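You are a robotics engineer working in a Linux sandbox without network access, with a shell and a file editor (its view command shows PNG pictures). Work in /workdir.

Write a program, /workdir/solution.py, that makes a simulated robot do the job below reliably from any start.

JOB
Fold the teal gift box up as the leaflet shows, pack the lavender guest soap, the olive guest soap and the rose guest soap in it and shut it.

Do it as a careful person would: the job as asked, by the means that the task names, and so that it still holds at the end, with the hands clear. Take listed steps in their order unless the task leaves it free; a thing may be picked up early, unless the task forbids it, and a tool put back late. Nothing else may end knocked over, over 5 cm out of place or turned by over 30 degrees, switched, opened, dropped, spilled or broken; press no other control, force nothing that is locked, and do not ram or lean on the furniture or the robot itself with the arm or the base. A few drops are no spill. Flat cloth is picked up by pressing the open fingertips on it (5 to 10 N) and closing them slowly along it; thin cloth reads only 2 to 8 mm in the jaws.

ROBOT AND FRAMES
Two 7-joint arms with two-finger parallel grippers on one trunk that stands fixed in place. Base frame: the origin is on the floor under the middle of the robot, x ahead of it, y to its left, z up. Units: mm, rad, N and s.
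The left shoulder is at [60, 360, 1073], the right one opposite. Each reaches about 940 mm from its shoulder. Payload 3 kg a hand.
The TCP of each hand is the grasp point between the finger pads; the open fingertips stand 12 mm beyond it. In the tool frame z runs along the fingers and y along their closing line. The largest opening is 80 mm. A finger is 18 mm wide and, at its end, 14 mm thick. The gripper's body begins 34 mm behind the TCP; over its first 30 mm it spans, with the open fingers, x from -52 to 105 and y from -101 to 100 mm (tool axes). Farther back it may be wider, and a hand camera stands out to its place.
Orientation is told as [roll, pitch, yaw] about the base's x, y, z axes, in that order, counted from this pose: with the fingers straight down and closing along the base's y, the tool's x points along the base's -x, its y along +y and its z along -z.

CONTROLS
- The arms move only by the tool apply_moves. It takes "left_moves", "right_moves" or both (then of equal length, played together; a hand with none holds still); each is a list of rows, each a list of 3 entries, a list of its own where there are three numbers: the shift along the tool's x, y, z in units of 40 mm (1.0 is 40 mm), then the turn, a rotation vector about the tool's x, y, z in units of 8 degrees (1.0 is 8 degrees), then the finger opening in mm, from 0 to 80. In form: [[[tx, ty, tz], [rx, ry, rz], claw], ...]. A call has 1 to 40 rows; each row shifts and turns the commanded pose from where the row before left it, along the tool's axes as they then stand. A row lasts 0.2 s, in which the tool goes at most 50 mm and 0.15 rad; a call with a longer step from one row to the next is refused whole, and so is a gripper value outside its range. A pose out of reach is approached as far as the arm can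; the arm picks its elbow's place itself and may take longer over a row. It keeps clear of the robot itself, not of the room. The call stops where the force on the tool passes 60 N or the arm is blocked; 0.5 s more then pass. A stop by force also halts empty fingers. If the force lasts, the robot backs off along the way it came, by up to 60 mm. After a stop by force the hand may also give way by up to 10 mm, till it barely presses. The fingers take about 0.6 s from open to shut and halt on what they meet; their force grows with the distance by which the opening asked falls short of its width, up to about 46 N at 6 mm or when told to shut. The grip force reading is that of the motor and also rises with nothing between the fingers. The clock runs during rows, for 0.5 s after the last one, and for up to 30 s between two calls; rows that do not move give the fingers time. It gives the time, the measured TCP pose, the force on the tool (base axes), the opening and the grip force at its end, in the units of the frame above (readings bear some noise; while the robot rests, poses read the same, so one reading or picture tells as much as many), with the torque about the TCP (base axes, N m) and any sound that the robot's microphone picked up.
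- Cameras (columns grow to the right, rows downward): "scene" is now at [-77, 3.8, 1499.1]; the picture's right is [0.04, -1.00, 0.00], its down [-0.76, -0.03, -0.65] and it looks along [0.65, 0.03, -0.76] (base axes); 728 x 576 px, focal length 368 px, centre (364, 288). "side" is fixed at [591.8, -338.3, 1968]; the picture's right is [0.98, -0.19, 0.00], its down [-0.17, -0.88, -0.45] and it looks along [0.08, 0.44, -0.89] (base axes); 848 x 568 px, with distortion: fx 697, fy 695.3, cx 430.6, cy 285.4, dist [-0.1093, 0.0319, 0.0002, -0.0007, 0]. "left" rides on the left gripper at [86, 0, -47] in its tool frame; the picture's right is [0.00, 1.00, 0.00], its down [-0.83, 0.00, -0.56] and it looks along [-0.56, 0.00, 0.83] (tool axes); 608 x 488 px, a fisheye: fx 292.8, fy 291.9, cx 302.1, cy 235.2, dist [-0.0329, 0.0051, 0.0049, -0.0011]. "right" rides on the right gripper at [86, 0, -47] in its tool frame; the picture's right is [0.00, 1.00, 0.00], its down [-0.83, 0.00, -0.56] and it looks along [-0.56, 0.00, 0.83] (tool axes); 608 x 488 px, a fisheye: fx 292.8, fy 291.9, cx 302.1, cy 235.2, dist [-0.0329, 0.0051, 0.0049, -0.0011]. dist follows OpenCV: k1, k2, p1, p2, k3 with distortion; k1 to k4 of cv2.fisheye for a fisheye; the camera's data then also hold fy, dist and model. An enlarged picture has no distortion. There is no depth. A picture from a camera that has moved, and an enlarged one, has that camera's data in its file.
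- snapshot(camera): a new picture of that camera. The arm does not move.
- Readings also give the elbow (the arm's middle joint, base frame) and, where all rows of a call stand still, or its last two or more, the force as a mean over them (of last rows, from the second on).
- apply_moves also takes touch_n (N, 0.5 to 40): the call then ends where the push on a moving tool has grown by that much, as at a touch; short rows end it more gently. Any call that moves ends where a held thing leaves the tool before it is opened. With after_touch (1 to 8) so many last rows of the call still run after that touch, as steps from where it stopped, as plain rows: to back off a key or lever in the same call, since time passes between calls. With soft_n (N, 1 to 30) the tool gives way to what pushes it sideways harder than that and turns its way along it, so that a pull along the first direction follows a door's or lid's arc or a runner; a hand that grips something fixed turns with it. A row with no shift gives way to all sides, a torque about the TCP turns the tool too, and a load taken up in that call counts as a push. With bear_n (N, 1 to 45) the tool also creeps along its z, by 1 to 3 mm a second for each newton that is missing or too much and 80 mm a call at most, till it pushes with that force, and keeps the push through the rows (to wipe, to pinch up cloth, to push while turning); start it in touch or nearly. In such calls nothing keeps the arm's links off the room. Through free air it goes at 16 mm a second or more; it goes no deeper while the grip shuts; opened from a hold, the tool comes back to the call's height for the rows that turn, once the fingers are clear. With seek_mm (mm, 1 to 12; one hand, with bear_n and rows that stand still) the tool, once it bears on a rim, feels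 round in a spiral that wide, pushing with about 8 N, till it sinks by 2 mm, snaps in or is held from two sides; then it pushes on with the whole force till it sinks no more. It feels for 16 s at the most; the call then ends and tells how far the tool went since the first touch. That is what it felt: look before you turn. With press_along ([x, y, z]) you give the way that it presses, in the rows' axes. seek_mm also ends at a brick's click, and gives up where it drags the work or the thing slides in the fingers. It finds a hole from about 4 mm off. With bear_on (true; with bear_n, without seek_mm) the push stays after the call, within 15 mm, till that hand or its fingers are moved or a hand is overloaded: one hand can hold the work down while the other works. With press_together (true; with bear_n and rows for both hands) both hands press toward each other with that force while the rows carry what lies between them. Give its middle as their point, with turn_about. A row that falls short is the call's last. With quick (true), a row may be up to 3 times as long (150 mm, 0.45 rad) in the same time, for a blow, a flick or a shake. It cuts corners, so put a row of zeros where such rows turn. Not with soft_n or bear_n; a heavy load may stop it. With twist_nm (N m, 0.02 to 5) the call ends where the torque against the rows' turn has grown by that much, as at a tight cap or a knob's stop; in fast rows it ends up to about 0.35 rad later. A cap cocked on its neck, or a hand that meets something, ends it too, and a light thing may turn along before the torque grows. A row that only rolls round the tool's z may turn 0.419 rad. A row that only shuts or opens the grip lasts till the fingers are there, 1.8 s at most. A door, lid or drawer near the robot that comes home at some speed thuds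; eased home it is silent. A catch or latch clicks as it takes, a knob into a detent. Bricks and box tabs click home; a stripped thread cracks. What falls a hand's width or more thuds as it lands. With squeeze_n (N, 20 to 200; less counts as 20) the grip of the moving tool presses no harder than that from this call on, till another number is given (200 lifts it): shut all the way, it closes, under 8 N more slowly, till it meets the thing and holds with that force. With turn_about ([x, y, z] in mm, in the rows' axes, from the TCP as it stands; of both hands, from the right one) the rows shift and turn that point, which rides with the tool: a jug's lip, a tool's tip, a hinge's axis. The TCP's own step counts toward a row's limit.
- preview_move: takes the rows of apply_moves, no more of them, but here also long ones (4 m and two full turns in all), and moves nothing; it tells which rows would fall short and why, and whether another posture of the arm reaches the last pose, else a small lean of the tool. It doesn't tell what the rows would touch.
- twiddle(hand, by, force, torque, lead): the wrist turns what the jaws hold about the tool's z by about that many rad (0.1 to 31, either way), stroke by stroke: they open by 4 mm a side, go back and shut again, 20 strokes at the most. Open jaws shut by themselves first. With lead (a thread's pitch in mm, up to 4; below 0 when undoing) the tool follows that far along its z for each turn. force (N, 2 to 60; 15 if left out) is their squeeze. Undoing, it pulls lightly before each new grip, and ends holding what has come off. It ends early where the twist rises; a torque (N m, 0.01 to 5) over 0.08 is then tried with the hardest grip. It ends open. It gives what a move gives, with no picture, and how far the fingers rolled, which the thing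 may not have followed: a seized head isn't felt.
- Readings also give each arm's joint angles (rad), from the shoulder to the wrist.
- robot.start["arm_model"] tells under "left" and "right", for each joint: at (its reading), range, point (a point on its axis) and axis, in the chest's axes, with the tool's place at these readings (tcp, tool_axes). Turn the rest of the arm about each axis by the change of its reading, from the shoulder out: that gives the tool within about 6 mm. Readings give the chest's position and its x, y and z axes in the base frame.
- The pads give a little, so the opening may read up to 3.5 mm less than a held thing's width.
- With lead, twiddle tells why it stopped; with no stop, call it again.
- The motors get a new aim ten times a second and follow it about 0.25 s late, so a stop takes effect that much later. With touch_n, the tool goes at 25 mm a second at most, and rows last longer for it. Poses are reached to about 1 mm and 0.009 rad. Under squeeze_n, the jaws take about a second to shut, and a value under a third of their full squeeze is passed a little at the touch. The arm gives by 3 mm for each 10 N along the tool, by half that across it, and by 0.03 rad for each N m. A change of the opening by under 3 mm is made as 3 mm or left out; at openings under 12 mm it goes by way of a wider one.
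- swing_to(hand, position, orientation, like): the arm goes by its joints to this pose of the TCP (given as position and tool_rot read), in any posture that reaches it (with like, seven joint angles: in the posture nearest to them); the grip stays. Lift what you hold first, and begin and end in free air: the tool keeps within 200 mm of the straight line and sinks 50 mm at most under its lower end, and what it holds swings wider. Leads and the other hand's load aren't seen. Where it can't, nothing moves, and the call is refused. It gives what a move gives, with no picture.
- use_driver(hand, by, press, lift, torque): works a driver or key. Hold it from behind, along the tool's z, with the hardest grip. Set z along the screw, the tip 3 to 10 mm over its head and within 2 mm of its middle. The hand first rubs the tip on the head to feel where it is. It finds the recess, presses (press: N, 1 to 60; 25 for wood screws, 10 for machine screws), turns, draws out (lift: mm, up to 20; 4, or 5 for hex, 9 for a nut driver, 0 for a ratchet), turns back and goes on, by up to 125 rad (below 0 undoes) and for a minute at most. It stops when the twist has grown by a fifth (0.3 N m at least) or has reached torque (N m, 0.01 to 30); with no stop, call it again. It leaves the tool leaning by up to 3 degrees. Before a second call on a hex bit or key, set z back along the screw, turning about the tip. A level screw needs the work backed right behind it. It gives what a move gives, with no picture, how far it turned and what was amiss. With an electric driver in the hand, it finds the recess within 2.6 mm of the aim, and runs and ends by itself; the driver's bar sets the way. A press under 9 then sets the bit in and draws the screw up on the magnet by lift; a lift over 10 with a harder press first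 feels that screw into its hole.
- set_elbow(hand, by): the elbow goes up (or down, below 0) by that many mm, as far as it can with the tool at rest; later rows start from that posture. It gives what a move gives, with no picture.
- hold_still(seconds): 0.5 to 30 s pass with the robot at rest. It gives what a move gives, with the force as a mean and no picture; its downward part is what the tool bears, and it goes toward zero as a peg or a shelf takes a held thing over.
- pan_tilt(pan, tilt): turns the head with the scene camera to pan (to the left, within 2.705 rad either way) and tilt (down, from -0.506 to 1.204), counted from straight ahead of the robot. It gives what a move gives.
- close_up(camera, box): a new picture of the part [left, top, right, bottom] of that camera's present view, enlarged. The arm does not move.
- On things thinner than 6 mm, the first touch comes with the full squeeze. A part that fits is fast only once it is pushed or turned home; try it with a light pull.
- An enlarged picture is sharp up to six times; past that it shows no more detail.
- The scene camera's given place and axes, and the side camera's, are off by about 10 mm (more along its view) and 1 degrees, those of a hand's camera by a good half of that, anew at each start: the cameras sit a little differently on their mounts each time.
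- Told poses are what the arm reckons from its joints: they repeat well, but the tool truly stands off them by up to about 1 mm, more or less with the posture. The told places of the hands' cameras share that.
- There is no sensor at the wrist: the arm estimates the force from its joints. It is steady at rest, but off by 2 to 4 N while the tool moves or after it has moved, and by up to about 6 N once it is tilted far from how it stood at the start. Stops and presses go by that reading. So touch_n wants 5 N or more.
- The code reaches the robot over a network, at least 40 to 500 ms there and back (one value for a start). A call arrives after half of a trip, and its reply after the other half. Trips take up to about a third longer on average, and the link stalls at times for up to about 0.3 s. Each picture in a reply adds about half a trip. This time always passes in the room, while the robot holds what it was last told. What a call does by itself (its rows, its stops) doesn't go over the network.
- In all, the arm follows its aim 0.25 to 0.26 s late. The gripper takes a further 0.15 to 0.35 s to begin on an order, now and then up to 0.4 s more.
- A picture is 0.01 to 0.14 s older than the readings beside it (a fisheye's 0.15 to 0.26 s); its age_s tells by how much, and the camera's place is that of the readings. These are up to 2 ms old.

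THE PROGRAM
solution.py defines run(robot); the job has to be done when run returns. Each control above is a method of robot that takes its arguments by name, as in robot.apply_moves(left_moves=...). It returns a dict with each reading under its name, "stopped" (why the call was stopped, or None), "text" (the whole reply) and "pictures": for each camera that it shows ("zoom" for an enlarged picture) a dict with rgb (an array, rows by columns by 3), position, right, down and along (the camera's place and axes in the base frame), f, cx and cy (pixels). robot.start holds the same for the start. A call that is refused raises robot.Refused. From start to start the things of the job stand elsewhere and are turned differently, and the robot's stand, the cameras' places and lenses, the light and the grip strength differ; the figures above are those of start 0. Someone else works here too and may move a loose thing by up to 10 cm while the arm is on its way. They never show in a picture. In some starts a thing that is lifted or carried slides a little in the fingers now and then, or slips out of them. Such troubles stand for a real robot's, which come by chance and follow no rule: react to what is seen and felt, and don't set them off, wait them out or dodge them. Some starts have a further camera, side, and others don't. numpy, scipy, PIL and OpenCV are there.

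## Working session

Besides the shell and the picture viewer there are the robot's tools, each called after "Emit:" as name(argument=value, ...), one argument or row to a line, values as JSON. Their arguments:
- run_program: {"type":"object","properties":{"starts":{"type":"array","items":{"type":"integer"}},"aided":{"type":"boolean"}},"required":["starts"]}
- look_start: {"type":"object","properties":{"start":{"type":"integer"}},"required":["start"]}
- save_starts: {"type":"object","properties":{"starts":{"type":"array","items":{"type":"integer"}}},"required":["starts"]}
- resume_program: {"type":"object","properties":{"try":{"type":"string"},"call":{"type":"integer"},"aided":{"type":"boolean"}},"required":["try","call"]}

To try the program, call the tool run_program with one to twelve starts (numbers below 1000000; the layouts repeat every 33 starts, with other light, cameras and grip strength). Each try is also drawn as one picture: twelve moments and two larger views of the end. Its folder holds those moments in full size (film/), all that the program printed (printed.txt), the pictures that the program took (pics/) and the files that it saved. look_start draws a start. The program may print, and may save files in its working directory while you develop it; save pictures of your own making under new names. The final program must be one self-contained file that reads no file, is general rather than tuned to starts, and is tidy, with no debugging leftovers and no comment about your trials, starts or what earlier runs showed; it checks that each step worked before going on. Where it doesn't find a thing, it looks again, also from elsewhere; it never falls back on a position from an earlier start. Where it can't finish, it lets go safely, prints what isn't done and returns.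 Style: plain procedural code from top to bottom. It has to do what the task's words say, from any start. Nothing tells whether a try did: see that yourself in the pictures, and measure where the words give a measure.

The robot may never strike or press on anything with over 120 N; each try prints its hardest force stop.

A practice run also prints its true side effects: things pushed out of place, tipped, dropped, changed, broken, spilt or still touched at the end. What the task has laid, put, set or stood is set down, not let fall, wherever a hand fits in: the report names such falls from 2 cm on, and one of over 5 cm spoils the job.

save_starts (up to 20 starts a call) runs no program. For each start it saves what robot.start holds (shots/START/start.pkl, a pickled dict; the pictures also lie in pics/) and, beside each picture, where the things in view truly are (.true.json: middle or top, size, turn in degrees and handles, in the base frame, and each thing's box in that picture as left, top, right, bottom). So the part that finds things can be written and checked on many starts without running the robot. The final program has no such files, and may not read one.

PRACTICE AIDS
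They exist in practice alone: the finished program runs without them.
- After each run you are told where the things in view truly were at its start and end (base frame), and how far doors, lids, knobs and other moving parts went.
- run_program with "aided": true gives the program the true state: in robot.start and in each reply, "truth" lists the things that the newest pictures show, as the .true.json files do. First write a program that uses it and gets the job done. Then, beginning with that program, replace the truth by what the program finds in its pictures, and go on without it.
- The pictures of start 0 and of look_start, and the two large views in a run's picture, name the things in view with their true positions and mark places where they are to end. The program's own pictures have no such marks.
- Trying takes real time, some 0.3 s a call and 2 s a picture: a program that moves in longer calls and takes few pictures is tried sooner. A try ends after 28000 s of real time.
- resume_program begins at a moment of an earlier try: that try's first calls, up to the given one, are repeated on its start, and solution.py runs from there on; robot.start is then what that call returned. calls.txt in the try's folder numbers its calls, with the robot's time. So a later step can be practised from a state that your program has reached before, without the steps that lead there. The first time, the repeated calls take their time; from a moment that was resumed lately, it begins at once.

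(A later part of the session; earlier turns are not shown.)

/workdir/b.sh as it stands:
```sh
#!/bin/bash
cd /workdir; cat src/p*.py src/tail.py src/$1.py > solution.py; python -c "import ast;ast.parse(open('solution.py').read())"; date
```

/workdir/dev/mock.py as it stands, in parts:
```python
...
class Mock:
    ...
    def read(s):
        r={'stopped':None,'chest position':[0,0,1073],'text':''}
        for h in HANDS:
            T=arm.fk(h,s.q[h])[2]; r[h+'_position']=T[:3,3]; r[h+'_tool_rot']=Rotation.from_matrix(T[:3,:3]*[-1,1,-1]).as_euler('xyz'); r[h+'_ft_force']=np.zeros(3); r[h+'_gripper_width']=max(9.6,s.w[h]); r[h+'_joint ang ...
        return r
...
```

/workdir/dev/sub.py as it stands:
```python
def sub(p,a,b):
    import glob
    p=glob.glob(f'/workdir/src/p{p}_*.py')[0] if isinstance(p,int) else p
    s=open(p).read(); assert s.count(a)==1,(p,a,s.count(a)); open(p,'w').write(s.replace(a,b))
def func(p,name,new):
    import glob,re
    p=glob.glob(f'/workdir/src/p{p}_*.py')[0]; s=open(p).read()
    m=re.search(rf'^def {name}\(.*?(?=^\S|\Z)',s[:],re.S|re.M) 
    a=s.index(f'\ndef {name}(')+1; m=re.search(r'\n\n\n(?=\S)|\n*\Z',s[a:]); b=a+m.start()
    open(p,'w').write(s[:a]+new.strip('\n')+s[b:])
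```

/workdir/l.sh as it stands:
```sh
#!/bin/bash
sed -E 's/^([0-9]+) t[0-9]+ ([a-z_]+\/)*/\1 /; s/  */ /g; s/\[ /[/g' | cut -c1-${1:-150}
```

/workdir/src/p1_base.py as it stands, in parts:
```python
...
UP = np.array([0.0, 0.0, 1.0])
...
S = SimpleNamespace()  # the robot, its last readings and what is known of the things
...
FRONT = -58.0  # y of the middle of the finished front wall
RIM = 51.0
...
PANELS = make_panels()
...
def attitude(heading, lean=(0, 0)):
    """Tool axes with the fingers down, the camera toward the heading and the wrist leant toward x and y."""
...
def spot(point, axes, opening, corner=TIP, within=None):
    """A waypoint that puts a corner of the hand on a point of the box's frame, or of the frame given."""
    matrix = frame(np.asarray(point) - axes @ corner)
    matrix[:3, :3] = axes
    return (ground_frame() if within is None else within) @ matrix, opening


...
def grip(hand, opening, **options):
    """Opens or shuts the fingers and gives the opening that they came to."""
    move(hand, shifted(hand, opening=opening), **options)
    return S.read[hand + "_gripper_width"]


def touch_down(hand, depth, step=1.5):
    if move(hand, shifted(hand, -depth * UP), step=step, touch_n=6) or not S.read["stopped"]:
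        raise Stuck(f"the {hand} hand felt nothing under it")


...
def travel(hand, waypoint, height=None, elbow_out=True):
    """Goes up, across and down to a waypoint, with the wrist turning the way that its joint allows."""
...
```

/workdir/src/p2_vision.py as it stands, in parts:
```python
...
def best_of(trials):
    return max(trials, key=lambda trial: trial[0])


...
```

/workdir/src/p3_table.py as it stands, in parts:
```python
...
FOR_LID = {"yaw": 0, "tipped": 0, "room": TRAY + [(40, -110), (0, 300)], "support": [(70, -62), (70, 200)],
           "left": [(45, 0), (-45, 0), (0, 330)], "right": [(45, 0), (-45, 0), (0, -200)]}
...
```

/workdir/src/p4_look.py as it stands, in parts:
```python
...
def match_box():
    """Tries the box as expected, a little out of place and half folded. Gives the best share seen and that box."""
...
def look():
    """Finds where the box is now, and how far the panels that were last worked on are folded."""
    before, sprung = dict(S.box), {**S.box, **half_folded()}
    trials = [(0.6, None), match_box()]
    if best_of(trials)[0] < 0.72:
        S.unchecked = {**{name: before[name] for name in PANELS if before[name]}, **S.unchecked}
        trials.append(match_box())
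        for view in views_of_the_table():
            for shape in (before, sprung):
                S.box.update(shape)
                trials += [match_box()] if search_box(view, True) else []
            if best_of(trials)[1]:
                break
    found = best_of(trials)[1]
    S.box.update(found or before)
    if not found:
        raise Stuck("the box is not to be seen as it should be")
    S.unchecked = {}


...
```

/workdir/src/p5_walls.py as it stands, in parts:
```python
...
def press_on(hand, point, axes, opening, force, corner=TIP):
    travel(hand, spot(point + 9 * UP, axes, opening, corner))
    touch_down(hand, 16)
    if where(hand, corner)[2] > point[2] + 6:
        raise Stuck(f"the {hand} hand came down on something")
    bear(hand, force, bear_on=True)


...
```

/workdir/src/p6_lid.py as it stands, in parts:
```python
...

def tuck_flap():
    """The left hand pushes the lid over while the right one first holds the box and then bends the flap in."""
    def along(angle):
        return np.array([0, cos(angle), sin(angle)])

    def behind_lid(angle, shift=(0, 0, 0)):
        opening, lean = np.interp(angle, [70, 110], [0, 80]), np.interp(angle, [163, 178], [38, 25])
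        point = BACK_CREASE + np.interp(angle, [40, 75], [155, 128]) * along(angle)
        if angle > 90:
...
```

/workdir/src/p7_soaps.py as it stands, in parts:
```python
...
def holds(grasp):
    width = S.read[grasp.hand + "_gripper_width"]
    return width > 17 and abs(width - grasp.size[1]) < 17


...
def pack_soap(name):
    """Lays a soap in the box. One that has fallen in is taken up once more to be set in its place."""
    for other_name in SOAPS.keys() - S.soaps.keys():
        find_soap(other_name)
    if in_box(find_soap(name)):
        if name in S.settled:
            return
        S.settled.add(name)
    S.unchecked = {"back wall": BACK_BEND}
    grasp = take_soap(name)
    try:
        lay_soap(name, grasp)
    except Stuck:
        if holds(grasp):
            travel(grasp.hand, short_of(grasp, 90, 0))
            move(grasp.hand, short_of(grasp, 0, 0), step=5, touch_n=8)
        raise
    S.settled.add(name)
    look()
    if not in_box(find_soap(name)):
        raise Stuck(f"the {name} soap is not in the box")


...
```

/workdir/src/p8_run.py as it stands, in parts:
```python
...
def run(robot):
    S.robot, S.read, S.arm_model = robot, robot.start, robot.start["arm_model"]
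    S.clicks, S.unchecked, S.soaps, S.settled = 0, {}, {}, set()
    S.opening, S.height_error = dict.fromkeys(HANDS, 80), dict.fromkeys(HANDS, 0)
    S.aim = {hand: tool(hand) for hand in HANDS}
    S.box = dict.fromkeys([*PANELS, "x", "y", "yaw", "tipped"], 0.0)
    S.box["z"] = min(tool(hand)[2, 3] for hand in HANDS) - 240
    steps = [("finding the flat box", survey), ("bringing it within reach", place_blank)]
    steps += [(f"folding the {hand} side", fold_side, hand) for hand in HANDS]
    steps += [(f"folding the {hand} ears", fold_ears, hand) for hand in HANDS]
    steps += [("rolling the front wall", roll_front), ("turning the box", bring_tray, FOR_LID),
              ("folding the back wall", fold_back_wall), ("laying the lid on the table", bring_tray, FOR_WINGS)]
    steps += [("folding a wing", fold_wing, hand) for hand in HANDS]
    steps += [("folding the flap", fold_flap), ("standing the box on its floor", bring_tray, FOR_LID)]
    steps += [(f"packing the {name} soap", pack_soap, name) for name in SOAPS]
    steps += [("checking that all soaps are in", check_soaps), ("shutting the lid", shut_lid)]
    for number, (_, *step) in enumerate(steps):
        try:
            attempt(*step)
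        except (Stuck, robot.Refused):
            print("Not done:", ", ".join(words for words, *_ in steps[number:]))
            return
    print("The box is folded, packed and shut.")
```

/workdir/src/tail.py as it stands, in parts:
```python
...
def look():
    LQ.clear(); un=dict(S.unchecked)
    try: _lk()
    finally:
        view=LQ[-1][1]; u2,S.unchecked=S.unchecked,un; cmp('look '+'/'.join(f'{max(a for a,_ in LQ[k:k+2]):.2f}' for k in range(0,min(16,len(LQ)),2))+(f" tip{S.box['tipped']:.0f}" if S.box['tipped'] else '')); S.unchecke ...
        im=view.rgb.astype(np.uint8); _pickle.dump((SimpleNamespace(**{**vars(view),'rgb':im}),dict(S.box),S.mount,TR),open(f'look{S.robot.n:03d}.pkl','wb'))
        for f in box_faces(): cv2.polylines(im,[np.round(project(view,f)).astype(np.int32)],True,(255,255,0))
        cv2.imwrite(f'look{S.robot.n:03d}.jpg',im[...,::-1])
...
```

```bash
cd /workdir && python - <<'E'
exec(open('dev/sub.py').read())
sub(4,'''    trials = [(0.6, None), match_box()]
    if best_of(trials)[0] < 0.72:
        S.unchecked = {**{name: before[name] for name in PANELS if before[name]}, **S.unchecked}
''','''    trials = [(0.65, None), match_box()]
    if best_of(trials)[0] < 0.78:
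        loose = {name: before[name] for name in PANELS if before[name] not in (0, 90)}
        if before["tipped"]:
            loose.pop("back wall", None)
        if before["back wall"]:
            loose["tipped"] = 1
        S.unchecked = {**loose, **S.unchecked}
''')
sub(5,'''point[2] + 6:''','''point[2] + 9:''')
sub(5,'''    travel(hand, spot(point + 9 * UP, axes, opening, corner))
    touch_down(hand, 16)''','''    travel(hand, spot(point + 12 * UP, axes, opening, corner))
    touch_down(hand, 20)''')
sub(6,'''def tuck_flap():''','''def firm_tabs():
    """Presses the inner wall down, which carrying the box by it draws up a little."""
    press_on("left", (0, FRONT, RIM), attitude(180), 0, 30)
    look()


def tuck_flap():''')
sub(8,'''    steps += [("folding the flap", fold_flap), ("standing the box on its floor", bring_tray, FOR_LID)]
''','''    steps += [("folding the flap", fold_flap), ("standing the box on its floor", bring_tray, FOR_LID),
              ("firming the tabs", firm_tabs)]
''')
sub(7,'''    except Stuck:
        if holds(grasp):''','''    except Stuck:
        grip(grasp.hand, S.opening[grasp.hand])
        if holds(grasp):''')
E
./b.sh m1
```

```text
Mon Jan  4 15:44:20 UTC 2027
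```

Emit:
run_program(
  starts=[13,43,45,15,16,18,19,47],
  aided=true,
)

```text
start 13: the program ran to its end; ended at 1187 s after 494 calls; force stops 0; side effects: none; picture: runs/059_start13/film.png
truly, at the start (base frame, mm): teal gift box middle [626.0, 175.0, 743.0], turned -83.0 degrees; lavender guest soap middle [749.0, -143.0, 762.0], turned -19.0 degrees; teal gift box inside top [628.0, 175.0, 744.0], turned -83.0 degrees; olive guest soap middle [776.0, -77.0, 762.0], turned -22.0 degrees; rose guest soap middle [803.0, -10.0, 762.0], turned -25.0 degrees; teal gift box left side middle [612.0, 295.0, 743.0], turned to 0.0 degrees (shut 90.0, open 0.0); teal gift box left front ear middle [525.0, 284.0, 743.0], turned to -0.0 degrees (shut 90.0, open 0.0); teal gift box left back ear middle [697.0, 305.0, 743.0], turned to 0.0 degrees (shut 90.0, open 0.0); teal gift box right front ear middle [554.0, 45.0, 743.0], turned to -0.0 degrees (shut 90.0, open 0.0); hand towel middle [724.0, -410.0, 1174.0], its own corners [[604.0, -426.0, 1046.0], [842.0, -408.0, 1048.0], [837.0, -385.0, 1056.0], [606.0, -415.0, 1057.0]], 6% lying open; teal gift box right side middle [640.0, 55.0, 743.0], turned to 0.0 degrees (shut 90.0, open 0.0); teal gift box front wall middle [541.0, 165.0, 743.0], turned to -0.0 degrees (shut 90.0, open 0.0); teal gift box left lid wing middle [781.0, 304.0, 743.0], turned to 0.0 degrees (shut 90.0, open 0.0); soap drying board middle [776.0, -77.0, 746.0], turned -22.0 degrees; teal gift box wall top middle [514.0, 162.0, 743.0], turned to -0.0 degrees (shut 90.0, open 0.0); teal gift box back wall middle [711.0, 185.0, 743.0], turned to -0.0 degrees (shut 90.0, open 0.0)
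truly, at the end (base frame, mm): teal gift box middle [592.0, 94.0, 743.0], turned 4.0 degrees; lavender guest soap middle [631.0, 104.0, 755.0], turned -87.0 degrees; teal gift box inside top [591.0, 96.0, 744.0], turned 4.0 degrees; olive guest soap middle [588.0, 101.0, 755.0], turned -87.0 degrees; rose guest soap middle [548.0, 100.0, 755.0], turned -89.0 degrees; hand towel middle [724.0, -410.0, 1174.0], its own corners [[604.0, -426.0, 1046.0], [842.0, -408.0, 1048.0], [837.0, -385.0, 1056.0], [606.0, -415.0, 1057.0]], 6% lying open
truly, parts that move: teal gift box left side turns from 90 (shut) to 0 (open) degrees: 0 at the start, 0 to 135.2 on the way, 89.7 at the end; teal gift box left front ear turns from 90 (shut) to 0 (open) degrees: -0 at the start, -1.8 to 129 on the way, 89.6 at the end; teal gift box left back ear turns from 90 (shut) to 0 (open) degrees: 0 at the start, -1.8 to 148.9 on the way, 89.4 at the end; teal gift box right front ear turns from 90 (shut) to 0 (open) degrees: -0 at the start, -0 to 130.3 on the way, 89.6 at the end; teal gift box right side turns from 90 (shut) to 0 (open) degrees: 0 at the start, 0 to 131.5 on the way, 89.7 at the end; teal gift box front wall turns from 90 (shut) to 0 (open) degrees: -0 at the start, -0 to 90.6 on the way, 89.4 at the end; teal gift box left lid wing turns from 90 (shut) to 0 (open) degrees: 0 at the start, 0 to 167.9 on the way, 97.9 at the end; teal gift box wall top turns from 90 (shut) to 0 (open) degrees: -0 at the start, -1 to 97.7 on the way, 90.9 at the end
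The box is folded, packed and shut.

start 43: the program ran to its end; ended at 1079 s after 521 calls; force stops 0; side effects: none; picture: runs/059_start43/film.png
truly, at the start (base frame, mm): teal gift box middle [583.0, 199.0, 743.0], turned -34.0 degrees; lavender guest soap middle [587.0, -118.0, 762.0], turned 143.0 degrees; teal gift box inside top [584.0, 200.0, 744.0], turned -34.0 degrees; olive guest soap middle [540.0, -173.0, 762.0], turned 140.0 degrees; rose guest soap middle [493.0, -228.0, 762.0], turned 137.0 degrees; hand towel middle [604.0, -461.0, 1174.0], its own corners [[485.0, -479.0, 1046.0], [723.0, -458.0, 1048.0], [718.0, -436.0, 1056.0], [487.0, -468.0, 1057.0]], 6% lying open; teal gift box front wall middle [536.0, 127.0, 743.0], turned to -0.0 degrees (shut 90.0, open 0.0); teal gift box back wall middle [630.0, 270.0, 743.0], turned to -0.0 degrees (shut 90.0, open 0.0); teal gift box wall top middle [521.0, 104.0, 743.0], turned to -0.0 degrees (shut 90.0, open 0.0); soap drying board middle [540.0, -173.0, 746.0], turned 140.0 degrees; teal gift box left side middle [482.0, 265.0, 743.0], turned to 0.0 degrees (shut 90.0, open 0.0); teal gift box right side middle [684.0, 132.0, 743.0], turned to 0.0 degrees (shut 90.0, open 0.0); teal gift box inner wall middle [506.0, 82.0, 743.0], turned to -0.0 degrees (shut 90.0, open 0.0); teal gift box left front ear middle [434.0, 192.0, 743.0], turned to -0.0 degrees (shut 90.0, open 0.0); teal gift box left back ear middle [530.0, 336.0, 743.0], turned to 0.0 degrees (shut 90.0, open 0.0); teal gift box right front ear middle [635.0, 59.0, 743.0], turned to -0.0 degrees (shut 90.0, open 0.0)
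truly, at the end (base frame, mm): teal gift box middle [519.0, 138.0, 743.0], turned 10.0 degrees; lavender guest soap middle [558.0, 151.0, 755.0], turned 99.0 degrees; teal gift box inside top [518.0, 140.0, 744.0], turned 10.0 degrees; olive guest soap middle [514.0, 145.0, 755.0], turned 99.0 degrees; rose guest soap middle [474.0, 139.0, 755.0], turned 99.0 degrees; hand towel middle [604.0, -461.0, 1174.0], its own corners [[485.0, -479.0, 1046.0], [723.0, -458.0, 1048.0], [718.0, -436.0, 1056.0], [487.0, -468.0, 1057.0]], 6% lying open; soap drying board middle [540.0, -173.0, 746.0], turned 140.0 degrees; teal gift box left back ear middle [440.0, 184.0, 767.0], turned to 89.6 degrees (shut 90.0, open 0.0); teal gift box back wall middle [508.0, 199.0, 767.0], turned to 89.7 degrees (shut 90.0, open 0.0); small yellow t-shirt middle [655.0, 628.0, 771.0], its own corners (two of the hem, then the upper outer ends) [[603.0, 605.0, 743.0], [608.0, 669.0, 742.0], [625.0, 720.0, 742.0], [701.0, 615.0, 742.0]], the middle of its top edge [637.0, 677.0, 774.0], 21% lying open
truly, parts that move: teal gift box front wall turns from 90 (shut) to 0 (open) degrees: -0 at the start, -0 to 94.8 on the way, 89.4 at the end; teal gift box back wall turns from 90 (shut) to 0 (open) degrees: -0 at the start, -0.6 to 90.5 on the way, 89.7 at the end; teal gift box wall top turns from 90 (shut) to 0 (open) degrees: -0 at the start, -0.1 to 89.6 on the way, 89.4 at the end; teal gift box left side turns from 90 (shut) to 0 (open) degrees: 0 at the start, 0 to 134.5 on the way, 89.6 at the end; teal gift box right side turns from 90 (shut) to 0 (open) degrees: 0 at the start, 0 to 135.1 on the way, 89.6 at the end; teal gift box inner wall turns from 90 (shut) to 0 (open) degrees: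 -0 at the start, -0.3 to 113.7 on the way, 89.8 at the end; teal gift box left front ear turns from 90 (shut) to 0 (open) degrees: -0 at the start, -0.7 to 132 on the way, 89.6 at the end; teal gift box left back ear turns from 90 (shut) to 0 (open) degrees: 0 at the start, -0.7 to 150.5 on the way, 89.6 at the end
The box is folded, packed and shut.

start 45: the program ran to its end; ended at 1137 s after 500 calls; force stops 0; side effects: none; picture: runs/059_start45/film.png
truly, at the start (base frame, mm): teal gift box middle [657.0, 175.0, 745.0], turned 16.0 degrees; lavender guest soap middle [870.0, -111.0, 764.0], turned 108.0 degrees; teal gift box inside top [656.0, 176.0, 747.0], turned 16.0 degrees; olive guest soap middle [801.0, -130.0, 764.0], turned 105.0 degrees; rose guest soap middle [731.0, -148.0, 764.0], turned 102.0 degrees; teal gift box back wall middle [634.0, 257.0, 745.0], turned to -0.0 degrees (shut 90.0, open 0.0); hand towel middle [653.0, -415.0, 1177.0], its own corners [[532.0, -415.0, 1049.0], [770.0, -429.0, 1051.0], [768.0, -405.0, 1059.0], [535.0, -404.0, 1060.0]], 6% lying open; teal gift box lid middle [612.0, 335.0, 745.0], turned to -0.0 degrees (shut 90.0, open 0.0); teal gift box right back ear middle [750.0, 289.0, 745.0], turned to 0.0 degrees (shut 90.0, open 0.0); teal gift box left back ear middle [518.0, 224.0, 745.0], turned to 0.0 degrees (shut 90.0, open 0.0); teal gift box right lid wing middle [717.0, 367.0, 745.0], turned to 0.0 degrees (shut 90.0, open 0.0); teal gift box right side middle [773.0, 207.0, 745.0], turned to 0.0 degrees (shut 90.0, open 0.0); teal gift box left lid wing middle [506.0, 308.0, 745.0], turned to 0.0 degrees (shut 90.0, open 0.0); teal gift box left side middle [540.0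, 142.0, 745.0], turned to 0.0 degrees (shut 90.0, open 0.0); teal gift box lid flap middle [592.0, 408.0, 745.0], turned to 0.0 degrees (shut 90.0, open 0.0); teal gift box front wall middle [680.0, 92.0, 745.0], turned to -0.0 degrees (shut 90.0, open 0.0)
truly, at the end (base frame, mm): teal gift box middle [613.0, 54.0, 745.0], turned -6.0 degrees; lavender guest soap middle [652.0, 58.0, 757.0], turned -95.0 degrees; teal gift box inside top [613.0, 56.0, 747.0], turned -6.0 degrees; olive guest soap middle [609.0, 62.0, 757.0], turned 84.0 degrees; rose guest soap middle [569.0, 67.0, 757.0], turned 84.0 degrees; hand towel middle [653.0, -415.0, 1177.0], its own corners [[532.0, -415.0, 1049.0], [770.0, -429.0, 1051.0], [768.0, -405.0, 1059.0], [535.0, -404.0, 1060.0]], 6% lying open
truly, parts that move: teal gift box back wall turns from 90 (shut) to 0 (open) degrees: -0 at the start, -0.6 to 90.5 on the way, 87.6 at the end; teal gift box lid turns from 90 (shut) to 0 (open) degrees: -0 at the start, -0.6 to 95.7 on the way, 95.7 at the end; teal gift box right back ear turns from 90 (shut) to 0 (open) degrees: 0 at the start, -0.2 to 149.8 on the way, 89.5 at the end; teal gift box left back ear turns from 90 (shut) to 0 (open) degrees: 0 at the start, -2 to 148.5 on the way, 89.5 at the end; teal gift box right lid wing turns from 90 (shut) to 0 (open) degrees: 0 at the start, 0 to 168.4 on the way, 98.4 at the end; teal gift box right side turns from 90 (shut) to 0 (open) degrees: 0 at the start, 0 to 134.2 on the way, 89.8 at the end; teal gift box left lid wing turns from 90 (shut) to 0 (open) degrees: 0 at the start, 0 to 167.9 on the way, 98.2 at the end; teal gift box left side turns from 90 (shut) to 0 (open) degrees: 0 at the start, 0 to 135.4 on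 the way, 89.8 at the end
The box is folded, packed and shut.

start 15: the program ran to its end; ended at 1259 s after 501 calls; force stops 0; side effects: none; picture: runs/059_start15/film.png
truly, at the start (base frame, mm): teal gift box middle [561.0, 67.0, 746.0], turned -127.0 degrees; lavender guest soap middle [518.0, -186.0, 765.0], turned -147.0 degrees; teal gift box inside top [562.0, 66.0, 747.0], turned -127.0 degrees; olive guest soap middle [554.0, -249.0, 765.0], turned -150.0 degrees; rose guest soap middle [590.0, -311.0, 765.0], turned -153.0 degrees; hand towel middle [523.0, -535.0, 1177.0], its own corners [[403.0, -521.0, 1049.0], [638.0, -562.0, 1051.0], [639.0, -539.0, 1059.0], [408.0, -511.0, 1060.0]], 6% lying open; teal gift box right front ear middle [418.0, 24.0, 746.0], turned to -0.0 degrees (shut 90.0, open 0.0); teal gift box wall top middle [471.0, 136.0, 746.0], turned to -0.0 degrees (shut 90.0, open 0.0); teal gift box inner wall middle [450.0, 152.0, 746.0], turned to -0.0 degrees (shut 90.0, open 0.0); teal gift box front wall middle [493.0, 119.0, 746.0], turned to -0.0 degrees (shut 90.0, open 0.0); teal gift box right side middle [488.0, -29.0, 746.0], turned to 0.0 degrees (shut 90.0, open 0.0); soap drying board middle [554.0, -249.0, 749.0], turned -150.0 degrees; teal gift box right back ear middle [555.0, -81.0, 746.0], turned to 0.0 degrees (shut 90.0, open 0.0); teal gift box left front ear middle [565.0, 216.0, 746.0], turned to -0.0 degrees (shut 90.0, open 0.0); teal gift box back wall middle [629.0, 15.0, 746.0], turned to -0.0 degrees (shut 90.0, open 0.0); teal gift box left side middle [634.0, 163.0, 746.0], turned to 0.0 degrees (shut 90.0, open 0.0)
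truly, at the end (base frame, mm): teal gift box middle [620.0, 47.0, 746.0], turned -6.0 degrees; lavender guest soap middle [652.0, 51.0, 758.0], turned 84.0 degrees; teal gift box inside top [620.0, 49.0, 747.0], turned -6.0 degrees; olive guest soap middle [609.0, 56.0, 758.0], turned 83.0 degrees; rose guest soap middle [569.0, 59.0, 758.0], turned 83.0 degrees; hand towel middle [523.0, -535.0, 1177.0], its own corners [[403.0, -521.0, 1049.0], [638.0, -562.0, 1051.0], [639.0, -539.0, 1059.0], [408.0, -511.0, 1060.0]], 6% lying open; soap drying board middle [554.0, -249.0, 749.0], turned -150.0 degrees
truly, parts that move: teal gift box right front ear turns from 90 (shut) to 0 (open) degrees: -0 at the start, -0 to 128.9 on the way, 89.6 at the end; teal gift box wall top turns from 90 (shut) to 0 (open) degrees: -0 at the start, -0.7 to 97.5 on the way, 89.1 at the end; teal gift box inner wall turns from 90 (shut) to 0 (open) degrees: -0 at the start, -1.3 to 110.6 on the way, 90 at the end; teal gift box front wall turns from 90 (shut) to 0 (open) degrees: -0 at the start, -0.1 to 90.5 on the way, 89.4 at the end; teal gift box right side turns from 90 (shut) to 0 (open) degrees: 0 at the start, 0 to 133.4 on the way, 89.6 at the end; teal gift box right back ear turns from 90 (shut) to 0 (open) degrees: 0 at the start, 0 to 153.9 on the way, 89.5 at the end; teal gift box left front ear turns from 90 (shut) to 0 (open) degrees: -0 at the start, -0.1 to 127.9 on the way, 89.6 at the end; teal gift box back wall turns from 90 (shut) to 0 (open) degrees: -0 at the start, -0.6 to 90.5 on the way, 87.6 at the end
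pack_soap: the right hand did not get where it was sent (stopped in row 4 (right hand): the held thing left the tool; the commanded pose is now the measured one)
The box is folded, packed and shut.

start 16: the program ran to its end; ended at 1372 s after 611 calls; force stops 0; side effects: none; picture: runs/059_start16/film.png
truly, at the start (base frame, mm): teal gift box middle [551.0, 91.0, 745.0], turned 106.0 degrees; lavender guest soap middle [546.0, -267.0, 764.0], turned 70.0 degrees; teal gift box inside top [550.0, 91.0, 746.0], turned 106.0 degrees; olive guest soap middle [480.0, -239.0, 764.0], turned 67.0 degrees; rose guest soap middle [414.0, -211.0, 764.0], turned 64.0 degrees; soap drying board middle [480.0, -239.0, 748.0], turned 67.0 degrees; teal gift box right side middle [518.0, 207.0, 745.0], turned to 0.0 degrees (shut 90.0, open 0.0); teal gift box front wall middle [634.0, 115.0, 745.0], turned to -0.0 degrees (shut 90.0, open 0.0); teal gift box left lid wing middle [419.0, -61.0, 745.0], turned to 0.0 degrees (shut 90.0, open 0.0); teal gift box right front ear middle [602.0, 231.0, 745.0], turned to -0.0 degrees (shut 90.0, open 0.0); teal gift box wall top middle [660.0, 123.0, 745.0], turned to 0.0 degrees (shut 90.0, open 0.0); teal gift box left back ear middle [503.0, -48.0, 745.0], turned to 0.0 degrees (shut 90.0, open 0.0); teal gift box inner wall middle [686.0, 130.0, 745.0], turned to 0.0 degrees (shut 90.0, open 0.0); teal gift box back wall middle [469.0, 68.0, 745.0], turned to -0.0 degrees (shut 90.0, open 0.0); teal gift box right back ear middle [436.0, 184.0, 745.0], turned to 0.0 degrees (shut 90.0, open 0.0); teal gift box left side middle [585.0, -25.0, 745.0], turned to -0.0 degrees (shut 90.0, open 0.0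)
truly, at the end (base frame, mm): teal gift box middle [641.0, -5.0, 745.0], turned 0.0 degrees; lavender guest soap middle [678.0, 3.0, 757.0], turned 89.0 degrees; teal gift box inside top [641.0, -4.0, 746.0], turned 0.0 degrees; olive guest soap middle [633.0, 3.0, 757.0], turned 90.0 degrees; rose guest soap middle [591.0, 3.0, 757.0], turned -91.0 degrees; hand towel middle [443.0, -577.0, 1176.0], its own corners [[325.0, -554.0, 1048.0], [556.0, -613.0, 1050.0], [559.0, -590.0, 1058.0], [330.0, -544.0, 1059.0]], 6% lying open; soap drying board middle [480.0, -239.0, 748.0], turned 67.0 degrees
truly, parts that move: teal gift box right side turns from 90 (shut) to 0 (open) degrees: 0 at the start, 0 to 135.7 on the way, 89.8 at the end; teal gift box front wall turns from 90 (shut) to 0 (open) degrees: -0 at the start, -0 to 90.5 on the way, 89.4 at the end; teal gift box left lid wing turns from 90 (shut) to 0 (open) degrees: 0 at the start, -0.1 to 167.2 on the way, 97.4 at the end; teal gift box right front ear turns from 90 (shut) to 0 (open) degrees: -0 at the start, -2.6 to 128 on the way, 89.6 at the end; teal gift box wall top turns from 90 (shut) to 0 (open) degrees: 0 at the start, 0 to 97.5 on the way, 91.3 at the end; teal gift box left back ear turns from 90 (shut) to 0 (open) degrees: 0 at the start, 0 to 150.8 on the way, 89.5 at the end; teal gift box inner wall turns from 90 (shut) to 0 (open) degrees: 0 at the start, 0 to 109.9 on the way, 87.9 at the end; teal gift box back wall turns from 90 (shut) to 0 (open) degrees: -0 at the start, -0.6 to 90.5 on the way, 87.6 at the end
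The box is folded, packed and shut.

start 18: the program ran to its end; ended at 1029 s after 508 calls; force stops 0; side effects: none; picture: runs/059_start18/film.png
truly, at the start (base frame, mm): teal gift box middle [519.0, 292.0, 750.0], turned -7.0 degrees; lavender guest soap middle [468.0, -38.0, 769.0], turned -84.0 degrees; teal gift box inside top [520.0, 294.0, 751.0], turned -7.0 degrees; olive guest soap middle [540.0, -35.0, 769.0], turned -87.0 degrees; rose guest soap middle [612.0, -31.0, 769.0], turned -90.0 degrees; soap drying board middle [540.0, -35.0, 753.0], turned -87.0 degrees; teal gift box back wall middle [530.0, 378.0, 750.0], turned to -0.0 degrees (shut 90.0, open 0.0); teal gift box lid middle [540.0, 458.0, 750.0], turned to -0.0 degrees (shut 90.0, open 0.0); teal gift box right back ear middle [649.0, 362.0, 750.0], turned to 0.0 degrees (shut 90.0, open 0.0); teal gift box right lid wing middle [649.0, 447.0, 750.0], turned to 0.0 degrees (shut 90.0, open 0.0); teal gift box lid flap middle [549.0, 533.0, 750.0], turned to 0.0 degrees (shut 90.0, open 0.0); teal gift box right side middle [639.0, 278.0, 750.0], turned to 0.0 degrees (shut 90.0, open 0.0); teal gift box left lid wing middle [431.0, 474.0, 750.0], turned to 0.0 degrees (shut 90.0, open 0.0); teal gift box left back ear middle [410.0, 392.0, 750.0], turned to 0.0 degrees (shut 90.0, open 0.0); teal gift box left side middle [400.0, 307.0, 750.0], turned to 0.0 degrees (shut 90.0, open 0.0); teal gift box front wall middle [509.0, 207.0, 750.0], turned to -0.0 degrees (shut 90.0, open 0.0)
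truly, at the end (base frame, mm): teal gift box middle [474.0, 204.0, 750.0], turned 14.0 degrees; lavender guest soap middle [511.0, 220.0, 762.0], turned -75.0 degrees; teal gift box inside top [474.0, 206.0, 751.0], turned 14.0 degrees; olive guest soap middle [470.0, 208.0, 762.0], turned -76.0 degrees; rose guest soap middle [429.0, 199.0, 762.0], turned -76.0 degrees; hand towel middle [693.0, -367.0, 1181.0], its own corners [[577.0, -400.0, 1053.0], [810.0, -348.0, 1055.0], [802.0, -326.0, 1063.0], [577.0, -389.0, 1064.0]], 6% lying open; teal gift box left back ear middle [392.0, 244.0, 774.0], turned to 89.4 degrees (shut 90.0, open 0.0); teal gift box back wall middle [459.0, 265.0, 774.0], turned to 87.6 degrees (shut 90.0, open 0.0); teal gift box right back ear middle [527.0, 278.0, 774.0], turned to 89.4 degrees (shut 90.0, open 0.0); teal gift box lid middle [472.0, 211.0, 794.0], turned to 95.7 degrees (shut 90.0, open 0.0); teal gift box left lid wing middle [386.0, 188.0, 777.0], turned to 99.3 degrees (shut 90.0, open 0.0); teal gift box left side middle [380.0, 181.0, 774.0], turned to 89.8 degrees (shut 90.0, open 0.0); teal gift box right lid wing middle [560.0, 231.0, 777.0], turned to 97.4 degrees (shut 90.0, open 0.0); teal gift box right side middle [568.0, 227.0, 774.0], turned to 89.8 degrees (shut 90.0, open 0.0); small yellow t-shirt middle [599.0, 719.0, 778.0], its own corners (two of the hem, then the upper outer ends) [[551.0, 690.0, 750.0], [547.0, 754.0, 750.0], [557.0, 807.0, 749.0], [646.0, 713.0, 749.0]], the middle of its top edge [575.0, 766.0, 781.0], 21% lying open; teal gift box wall top middle [488.0, 147.0, 798.0], turned to 90.9 degrees (shut 90.0, open 0.0)
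truly, parts that move: teal gift box back wall turns from 90 (shut) to 0 (open) degrees: -0 at the start, -0.6 to 90.5 on the way, 87.6 at the end; teal gift box lid turns from 90 (shut) to 0 (open) degrees: -0 at the start, -0.4 to 95.7 on the way, 95.7 at the end; teal gift box right back ear turns from 90 (shut) to 0 (open) degrees: 0 at the start, -0.8 to 149.5 on the way, 89.4 at the end; teal gift box right lid wing turns from 90 (shut) to 0 (open) degrees: 0 at the start, 0 to 168.2 on the way, 97.4 at the end; teal gift box lid flap turns from 90 (shut) to 0 (open) degrees: 0 at the start, 0 to 116.2 on the way, 83.9 at the end; teal gift box right side turns from 90 (shut) to 0 (open) degrees: 0 at the start, 0 to 134.6 on the way, 89.8 at the end; teal gift box left lid wing turns from 90 (shut) to 0 (open) degrees: 0 at the start, 0 to 170.2 on the way, 99.3 at the end; teal gift box left back ear turns from 90 (shut) to 0 (open) degrees: 0 at the start, -2.1 to 149.6 on the way, 89.4 at the end
place_blank: the left hand did not get where it was sent (it fell short)
The box is folded, packed and shut.

start 19: the program ran to its end; ended at 1077 s after 502 calls; force stops 1, the hardest at 60 N; side effects: none; picture: runs/059_start19/film.png
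truly, at the start (base frame, mm): teal gift box middle [578.0, 254.0, 747.0], turned 20.0 degrees; lavender guest soap middle [659.0, -68.0, 766.0], turned -35.0 degrees; teal gift box inside top [578.0, 256.0, 748.0], turned 20.0 degrees; olive guest soap middle [703.0, -11.0, 766.0], turned -38.0 degrees; rose guest soap middle [747.0, 46.0, 766.0], turned -41.0 degrees; teal gift box back wall middle [550.0, 335.0, 747.0], turned to -0.0 degrees (shut 90.0, open 0.0); teal gift box lid middle [523.0, 411.0, 747.0], turned to -0.0 degrees (shut 90.0, open 0.0); teal gift box left back ear middle [436.0, 294.0, 747.0], turned to 0.0 degrees (shut 90.0, open 0.0); teal gift box left lid wing middle [418.0, 377.0, 747.0], turned to 0.0 degrees (shut 90.0, open 0.0); hand towel middle [744.0, -344.0, 1178.0], its own corners [[627.0, -376.0, 1050.0], [861.0, -327.0, 1052.0], [854.0, -305.0, 1060.0], [628.0, -364.0, 1061.0]], 6% lying open; soap drying board middle [703.0, -11.0, 750.0], turned -38.0 degrees; teal gift box left side middle [465.0, 214.0, 747.0], turned to 0.0 degrees (shut 90.0, open 0.0); teal gift box lid flap middle [497.0, 482.0, 747.0], turned to 0.0 degrees (shut 90.0, open 0.0); teal gift box right back ear middle [663.0, 375.0, 747.0], turned to 0.0 degrees (shut 90.0, open 0.0); teal gift box right lid wing middle [625.0, 450.0, 747.0], turned to 0.0 degrees (shut 90.0, open 0.0); teal gift box right side middle [692.0, 295.0, 747.0], turned to 0.0 degrees (shut 90.0, open 0.0)
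truly, at the end (base frame, mm): teal gift box middle [560.0, 144.0, 747.0], turned 8.0 degrees; lavender guest soap middle [591.0, 156.0, 759.0], turned -82.0 degrees; teal gift box inside top [560.0, 146.0, 748.0], turned 8.0 degrees; olive guest soap middle [548.0, 150.0, 759.0], turned -83.0 degrees; rose guest soap middle [509.0, 142.0, 759.0], turned 97.0 degrees; hand towel middle [744.0, -344.0, 1178.0], its own corners [[627.0, -376.0, 1050.0], [861.0, -327.0, 1052.0], [854.0, -305.0, 1060.0], [628.0, -364.0, 1061.0]], 6% lying open; teal gift box left back ear middle [483.0, 192.0, 771.0], turned to 89.5 degrees (shut 90.0, open 0.0); teal gift box back wall middle [551.0, 206.0, 771.0], turned to 87.6 degrees (shut 90.0, open 0.0)
truly, parts that move: teal gift box back wall turns from 90 (shut) to 0 (open) degrees: -0 at the start, -0.6 to 90.5 on the way, 87.6 at the end; teal gift box lid turns from 90 (shut) to 0 (open) degrees: -0 at the start, -0.3 to 95.5 on the way, 95.5 at the end; teal gift box left back ear turns from 90 (shut) to 0 (open) degrees: 0 at the start, -0.2 to 149.5 on the way, 89.5 at the end; teal gift box left lid wing turns from 90 (shut) to 0 (open) degrees: 0 at the start, 0 to 170.3 on the way, 99 at the end; teal gift box left side turns from 90 (shut) to 0 (open) degrees: 0 at the start, 0 to 134.2 on the way, 89.8 at the end; teal gift box lid flap turns from 90 (shut) to 0 (open) degrees: 0 at the start, 0 to 118.2 on the way, 84.1 at the end; teal gift box right back ear turns from 90 (shut) to 0 (open) degrees: 0 at the start, -1.4 to 151.1 on the way, 89.5 at the end; teal gift box right lid wing turns from 90 (shut) to 0 (open) degrees: 0 at the start, 0 to 170.4 on the way, 97.3 at the end
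The box is folded, packed and shut.

start 47: the program ran to its end; ended at 1150 s after 497 calls; force stops 0; side effects: none; picture: runs/059_start47/film.png
truly, at the start (base frame, mm): teal gift box middle [600.0, -25.0, 742.0], turned -34.0 degrees; lavender guest soap middle [562.0, -360.0, 761.0], turned -68.0 degrees; teal gift box inside top [601.0, -23.0, 744.0], turned -34.0 degrees; olive guest soap middle [630.0, -336.0, 761.0], turned -71.0 degrees; rose guest soap middle [698.0, -313.0, 761.0], turned -74.0 degrees; teal gift box back wall middle [648.0, 47.0, 742.0], turned to -0.0 degrees (shut 90.0, open 0.0); teal gift box left side middle [500.0, 42.0, 742.0], turned to 0.0 degrees (shut 90.0, open 0.0); teal gift box left back ear middle [547.0, 113.0, 742.0], turned to 0.0 degrees (shut 90.0, open 0.0); teal gift box front wall middle [553.0, -96.0, 742.0], turned to -0.0 degrees (shut 90.0, open 0.0); teal gift box left front ear middle [452.0, -31.0, 742.0], turned to -0.0 degrees (shut 90.0, open 0.0); teal gift box lid middle [692.0, 114.0, 742.0], turned to -0.0 degrees (shut 90.0, open 0.0); teal gift box wall top middle [538.0, -119.0, 742.0], turned to -0.0 degrees (shut 90.0, open 0.0); teal gift box right side middle [701.0, -91.0, 742.0], turned to 0.0 degrees (shut 90.0, open 0.0); teal gift box left lid wing middle [603.0, 177.0, 742.0], turned to 0.0 degrees (shut 90.0, open 0.0); teal gift box right back ear middle [748.0, -20.0, 742.0], turned to 0.0 degrees (shut 90.0, open 0.0); teal gift box inner wall middle [523.0, -141.0, 742.0], turned to -0.0 degrees (shut 90.0, open 0.0)
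truly, at the end (base frame, mm): teal gift box middle [608.0, -24.0, 742.0], turned -6.0 degrees; lavender guest soap middle [648.0, -22.0, 762.0], turned -96.0 degrees; teal gift box inside top [608.0, -22.0, 744.0], turned -6.0 degrees; olive guest soap middle [615.0, -17.0, 754.0], turned -96.0 degrees; rose guest soap middle [574.0, -13.0, 754.0], turned -97.0 degrees; hand towel middle [512.0, -666.0, 1173.0], its own corners [[393.0, -646.0, 1045.0], [626.0, -698.0, 1047.0], [628.0, -675.0, 1055.0], [398.0, -636.0, 1057.0]], 6% lying open; teal gift box left front ear middle [535.0, -75.0, 766.0], turned to 89.6 degrees (shut 90.0, open 0.0)
truly, parts that move: teal gift box back wall turns from 90 (shut) to 0 (open) degrees: -0 at the start, -0.5 to 90.5 on the way, 87.6 at the end; teal gift box left side turns from 90 (shut) to 0 (open) degrees: 0 at the start, 0 to 134.3 on the way, 89.7 at the end; teal gift box left back ear turns from 90 (shut) to 0 (open) degrees: 0 at the start, -0.3 to 150.4 on the way, 89.4 at the end; teal gift box front wall turns from 90 (shut) to 0 (open) degrees: -0 at the start, -0 to 90.7 on the way, 89.4 at the end; teal gift box left front ear turns from 90 (shut) to 0 (open) degrees: -0 at the start, -0.3 to 130.5 on the way, 89.6 at the end; teal gift box lid turns from 90 (shut) to 0 (open) degrees: -0 at the start, -0.6 to 95 on the way, 95 at the end; teal gift box wall top turns from 90 (shut) to 0 (open) degrees: -0 at the start, -0 to 97.9 on the way, 91.3 at the end; teal gift box right side turns from 90 (shut) to 0 (open) degrees: 0 at the start, 0 to 134.6 on the way, 89.7 at the end
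pack_soap: the right hand did not get where it was sent (stopped in row 9 (right hand): the held thing left the tool; the commanded pose is now the measured one)
The box is folded, packed and shut.
```

```bash
cd /workdir && cp -r src src_bak_059; grep -B5 -A22 'PRINT pack_soap' runs/059_start47/log.txt | grep -v -E 'swing|close_up' | ./l.sh 170; echo; grep -B2 -A1 'passed its limit' runs/059_start19/log.txt | ./l.sh 150; echo; grep -B4 -A1 'PRINT place' runs/059_start18/log.txt | ./l.sh 250; echo;  grep -B4 'PRINT pack_soap' runs/059_start15/log.txt | ./l.sh 220; grep -h '## look' runs/059*/log.txt | awk '{n=split($3,a,"/"); m=0; for(i=1;i<=n;i++) if(a[i]>m) m=a[i]; if (m<0.9 || n>2) print}' | cut -c1-180
```

```text
376 grip R [-25.2 -348.3 17.2] F [0 2 0] g59.1
377 lay_soap R [-25.8 -348.4 47.2] F [-1 2 0] g59.1 lave=(562,-361,791,-68,0)
378 rise R [-25.2 -348.1 71.1] F [-1 1 0] g59.1 lave=(562,-361,815,-68,0)
379 travel R [18.8 -76.2 72. ] F [-2 0 0] g0.0 STOP:nd): the held thing left the tool; the commanded pose is now the measured one lave=(610,-141,759,-68,90)
380 grip R [18.7 -76.2 72. ] F [-2 0 0] g0.0
## PRINT pack_soap: the right hand did not get where it was sent (stopped in row 9 (right hand): the held thing left the tool; the commanded pose is now the measured one)
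381 let_go R [18.7 -76.5 116.9] F [0 1 0] g0.0
382 grip R [18.9 -76.5 117.2] F [0 1 0] g79.8
383 rise R [18.5 -76.4 209.2] F [-1 1 -1] g79.8
385 travel R [-239.2 -284.5 356.9] F [-1 2 -1] g79.8
## look 0.98/0.99 386 t920 [609. -20. -6.] err [0.1 0.4 0.1 -0.9] BW=37/39 LW=91/100
## soap lavender scene [603. -139. 769.] 21 err [-6.5 1.8 9.6] 4.1
388 travel R [-140.2 -221. 289.5] F [-2 0 1] g79.8
390 travel R [3. -121.6 120.7] F [-1 0 1] g79.8
391 snapshot
## soap lavender right [613. -140. 756.] 21 err [3.1 0.8 -3.1] 0.3
392 travel R [10.4 -128.6 86.6] F [0 1 0] g79.8
393 take_soap R [10.5 -125.5 62.5] F [-2 1 0] g79.8
394 take_soap R [12.7 -122.1 17.7] F [-2 2 0] g79.8
395 grip R [12.6 -121.9 17.9] F [-2 2 0] g59.9 lave=(611,-143,759,-68,90)
396 lay_soap R [11.9 -125.5 47.7] F [-1 2 -2] g59.9 lave=(610,-147,789,-68,90)
397 rise R [11.3 -125.2 79. ] F [0 1 -1] g59.9 lave=(609,-146,820,-68,90)
398 travel R [37.8 5.4 83.2] F [-1 0 0] g59.9 lave=(649,-19,824,-68,93)
399 travel R [39.5 6.8 82.4] F [0 1 0] g59.9 lave=(651,-19,823,-95,94)

36 swing swing left [-2.3 0.7 1.7 2.8 -1.1 0.8 0.6]
37 travel L [-154.2 182.7 7.3] F [1 1 1] g0.0
38 come_down L [-154.2 183.1 0.9] F [0 2 1] g5.8 STOP:nd): the force on the tool passed its limit at 60 N (the readings are from after the stop); the 
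39 come_down L [-154.1 183.4 1.8] F [0 2 1] g0.0

## look 0.99/0.99 68 t132 [490. 336. -73.] err [-0.2 0.3 -0.8 0. ] 
69 travel L [-172.6 -87.3 220.2] F [0 1 1] g0.0
## REFUSED 69 swing_to it found no way there; nothing moved
70 travel L [-164.3 -79. 88.7] F [0 0 0] g0.0 SHORT:row 11 (row 11: the arm would meet the robot's body; short by 19.0 mm and 0.0 rad)
## PRINT place_blank: the left hand did not get where it was sent (it fell short)
71 let_go L [-165.3 -79.1 134.1] F [0 1 -1] g0.0

422 take_soap R [0. -353. 17.7] F [2 0 0] g80.2
423 grip R [0. -353. 17.6] F [1 -1 1] g59.3
424 lay_soap R [0.2 -353. 46.4] F [2 -1 -1] g8.4 STOP:nd): the held thing left the tool; the commanded pose is now the measured one
425 grip R [-0.2 -352.9 46.6] F [0 -1 1] g0.0
## PRINT pack_soap: the right hand did not get where it was sent (stopped in row 4 (right hand): the held thing left the tool; the commanded pose is now the measured one)
## look 0.88/0.88 368 t899 [590. 102.   5.] err [-1.9  0.9 -0.7 -0.1] 
## look 0.72/0.72/0.99/0.07/1.00/0.27/0.99/0.15 382 t923 [591. 100.   4.] err [-0.8 -0.5 -0.7 -0.6] 
## look 0.79/0.78 484 t1157 [589. 102.   4.] err [-2.9  8.  -0.7 -0.1] BW=85/88 LID=86/95 FL=61/84
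## look 0.86/0.89 tip1 467 t1068 [739. 105.  95.] err [-1.8  0.1  0.2 -0.3] FL=70/61
## look 0.74/0.74/0.98/0.12/0.96/0.34/0.99/0.30 493 t1122 [640.   0.   0.] err [-0.7  1.1 -0.5  0. ] 
## look 0.86/0.86 393 t827 [468. 209.  16.] err [-0.8  0.5 -0.8  0.8] 
## look 0.85/0.85 389 t850 [559. 151.  11.] err [-1.6 -0.3 -0.7  0.8] 
## look 0.85/0.85 385 t822 [519. 142.  11.] err [ 0.1  1.2 -0.5  1.2] WT=90/79 IW=90/100
## look 0.76/0.76/0.99/0.24/0.99/0.17/0.99/0.20 399 t842 [519. 142.  10.] err [-0.1  0.7 -0.5 -0.4] 
## look 0.84/0.84 345 t840 [611. -20.  -4.] err [ 1.1 -0.   0.1  0.8] LW=91/100
## look 0.72/0.72/0.99/0.01/0.99/0.28/0.99/0.29 359 t864 [610. -20.  -5.] err [ 1.5  0.4  0.1 -0.4] LW=91/100
```

```bash
cd /workdir && ls pics | head -30; ls runs/00[0-3]*/pics | head -30
```

```text
a.png
avg.npy
b.png
cal0.pkl
cal18.pkl
cal2.pkl
cal3.pkl
cal37.pkl
cal44.pkl
cal47.pkl
cal6.pkl
cal7.pkl
cal9.pkl
m0.png
m12.png
m18.png
m6.png
tints.npy
runs/002_start0/pics:
000_left.json
000_left.png
000_right.json
000_right.png
000_scene.json
000_scene.png
000_side.json
000_side.png
001_zoom.json
001_zoom.png
002_zoom.json
002_zoom.png
003_zoom.json
003_zoom.png
005_zoom.json
005_zoom.png
006_zoom.json
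006_zoom.png
008_zoom.json
008_zoom.png
009_zoom.json
009_zoom.png

runs/003_start0/pics:
000_left.json
000_left.png
000_right.json
000_right.png
000_scene.json
```

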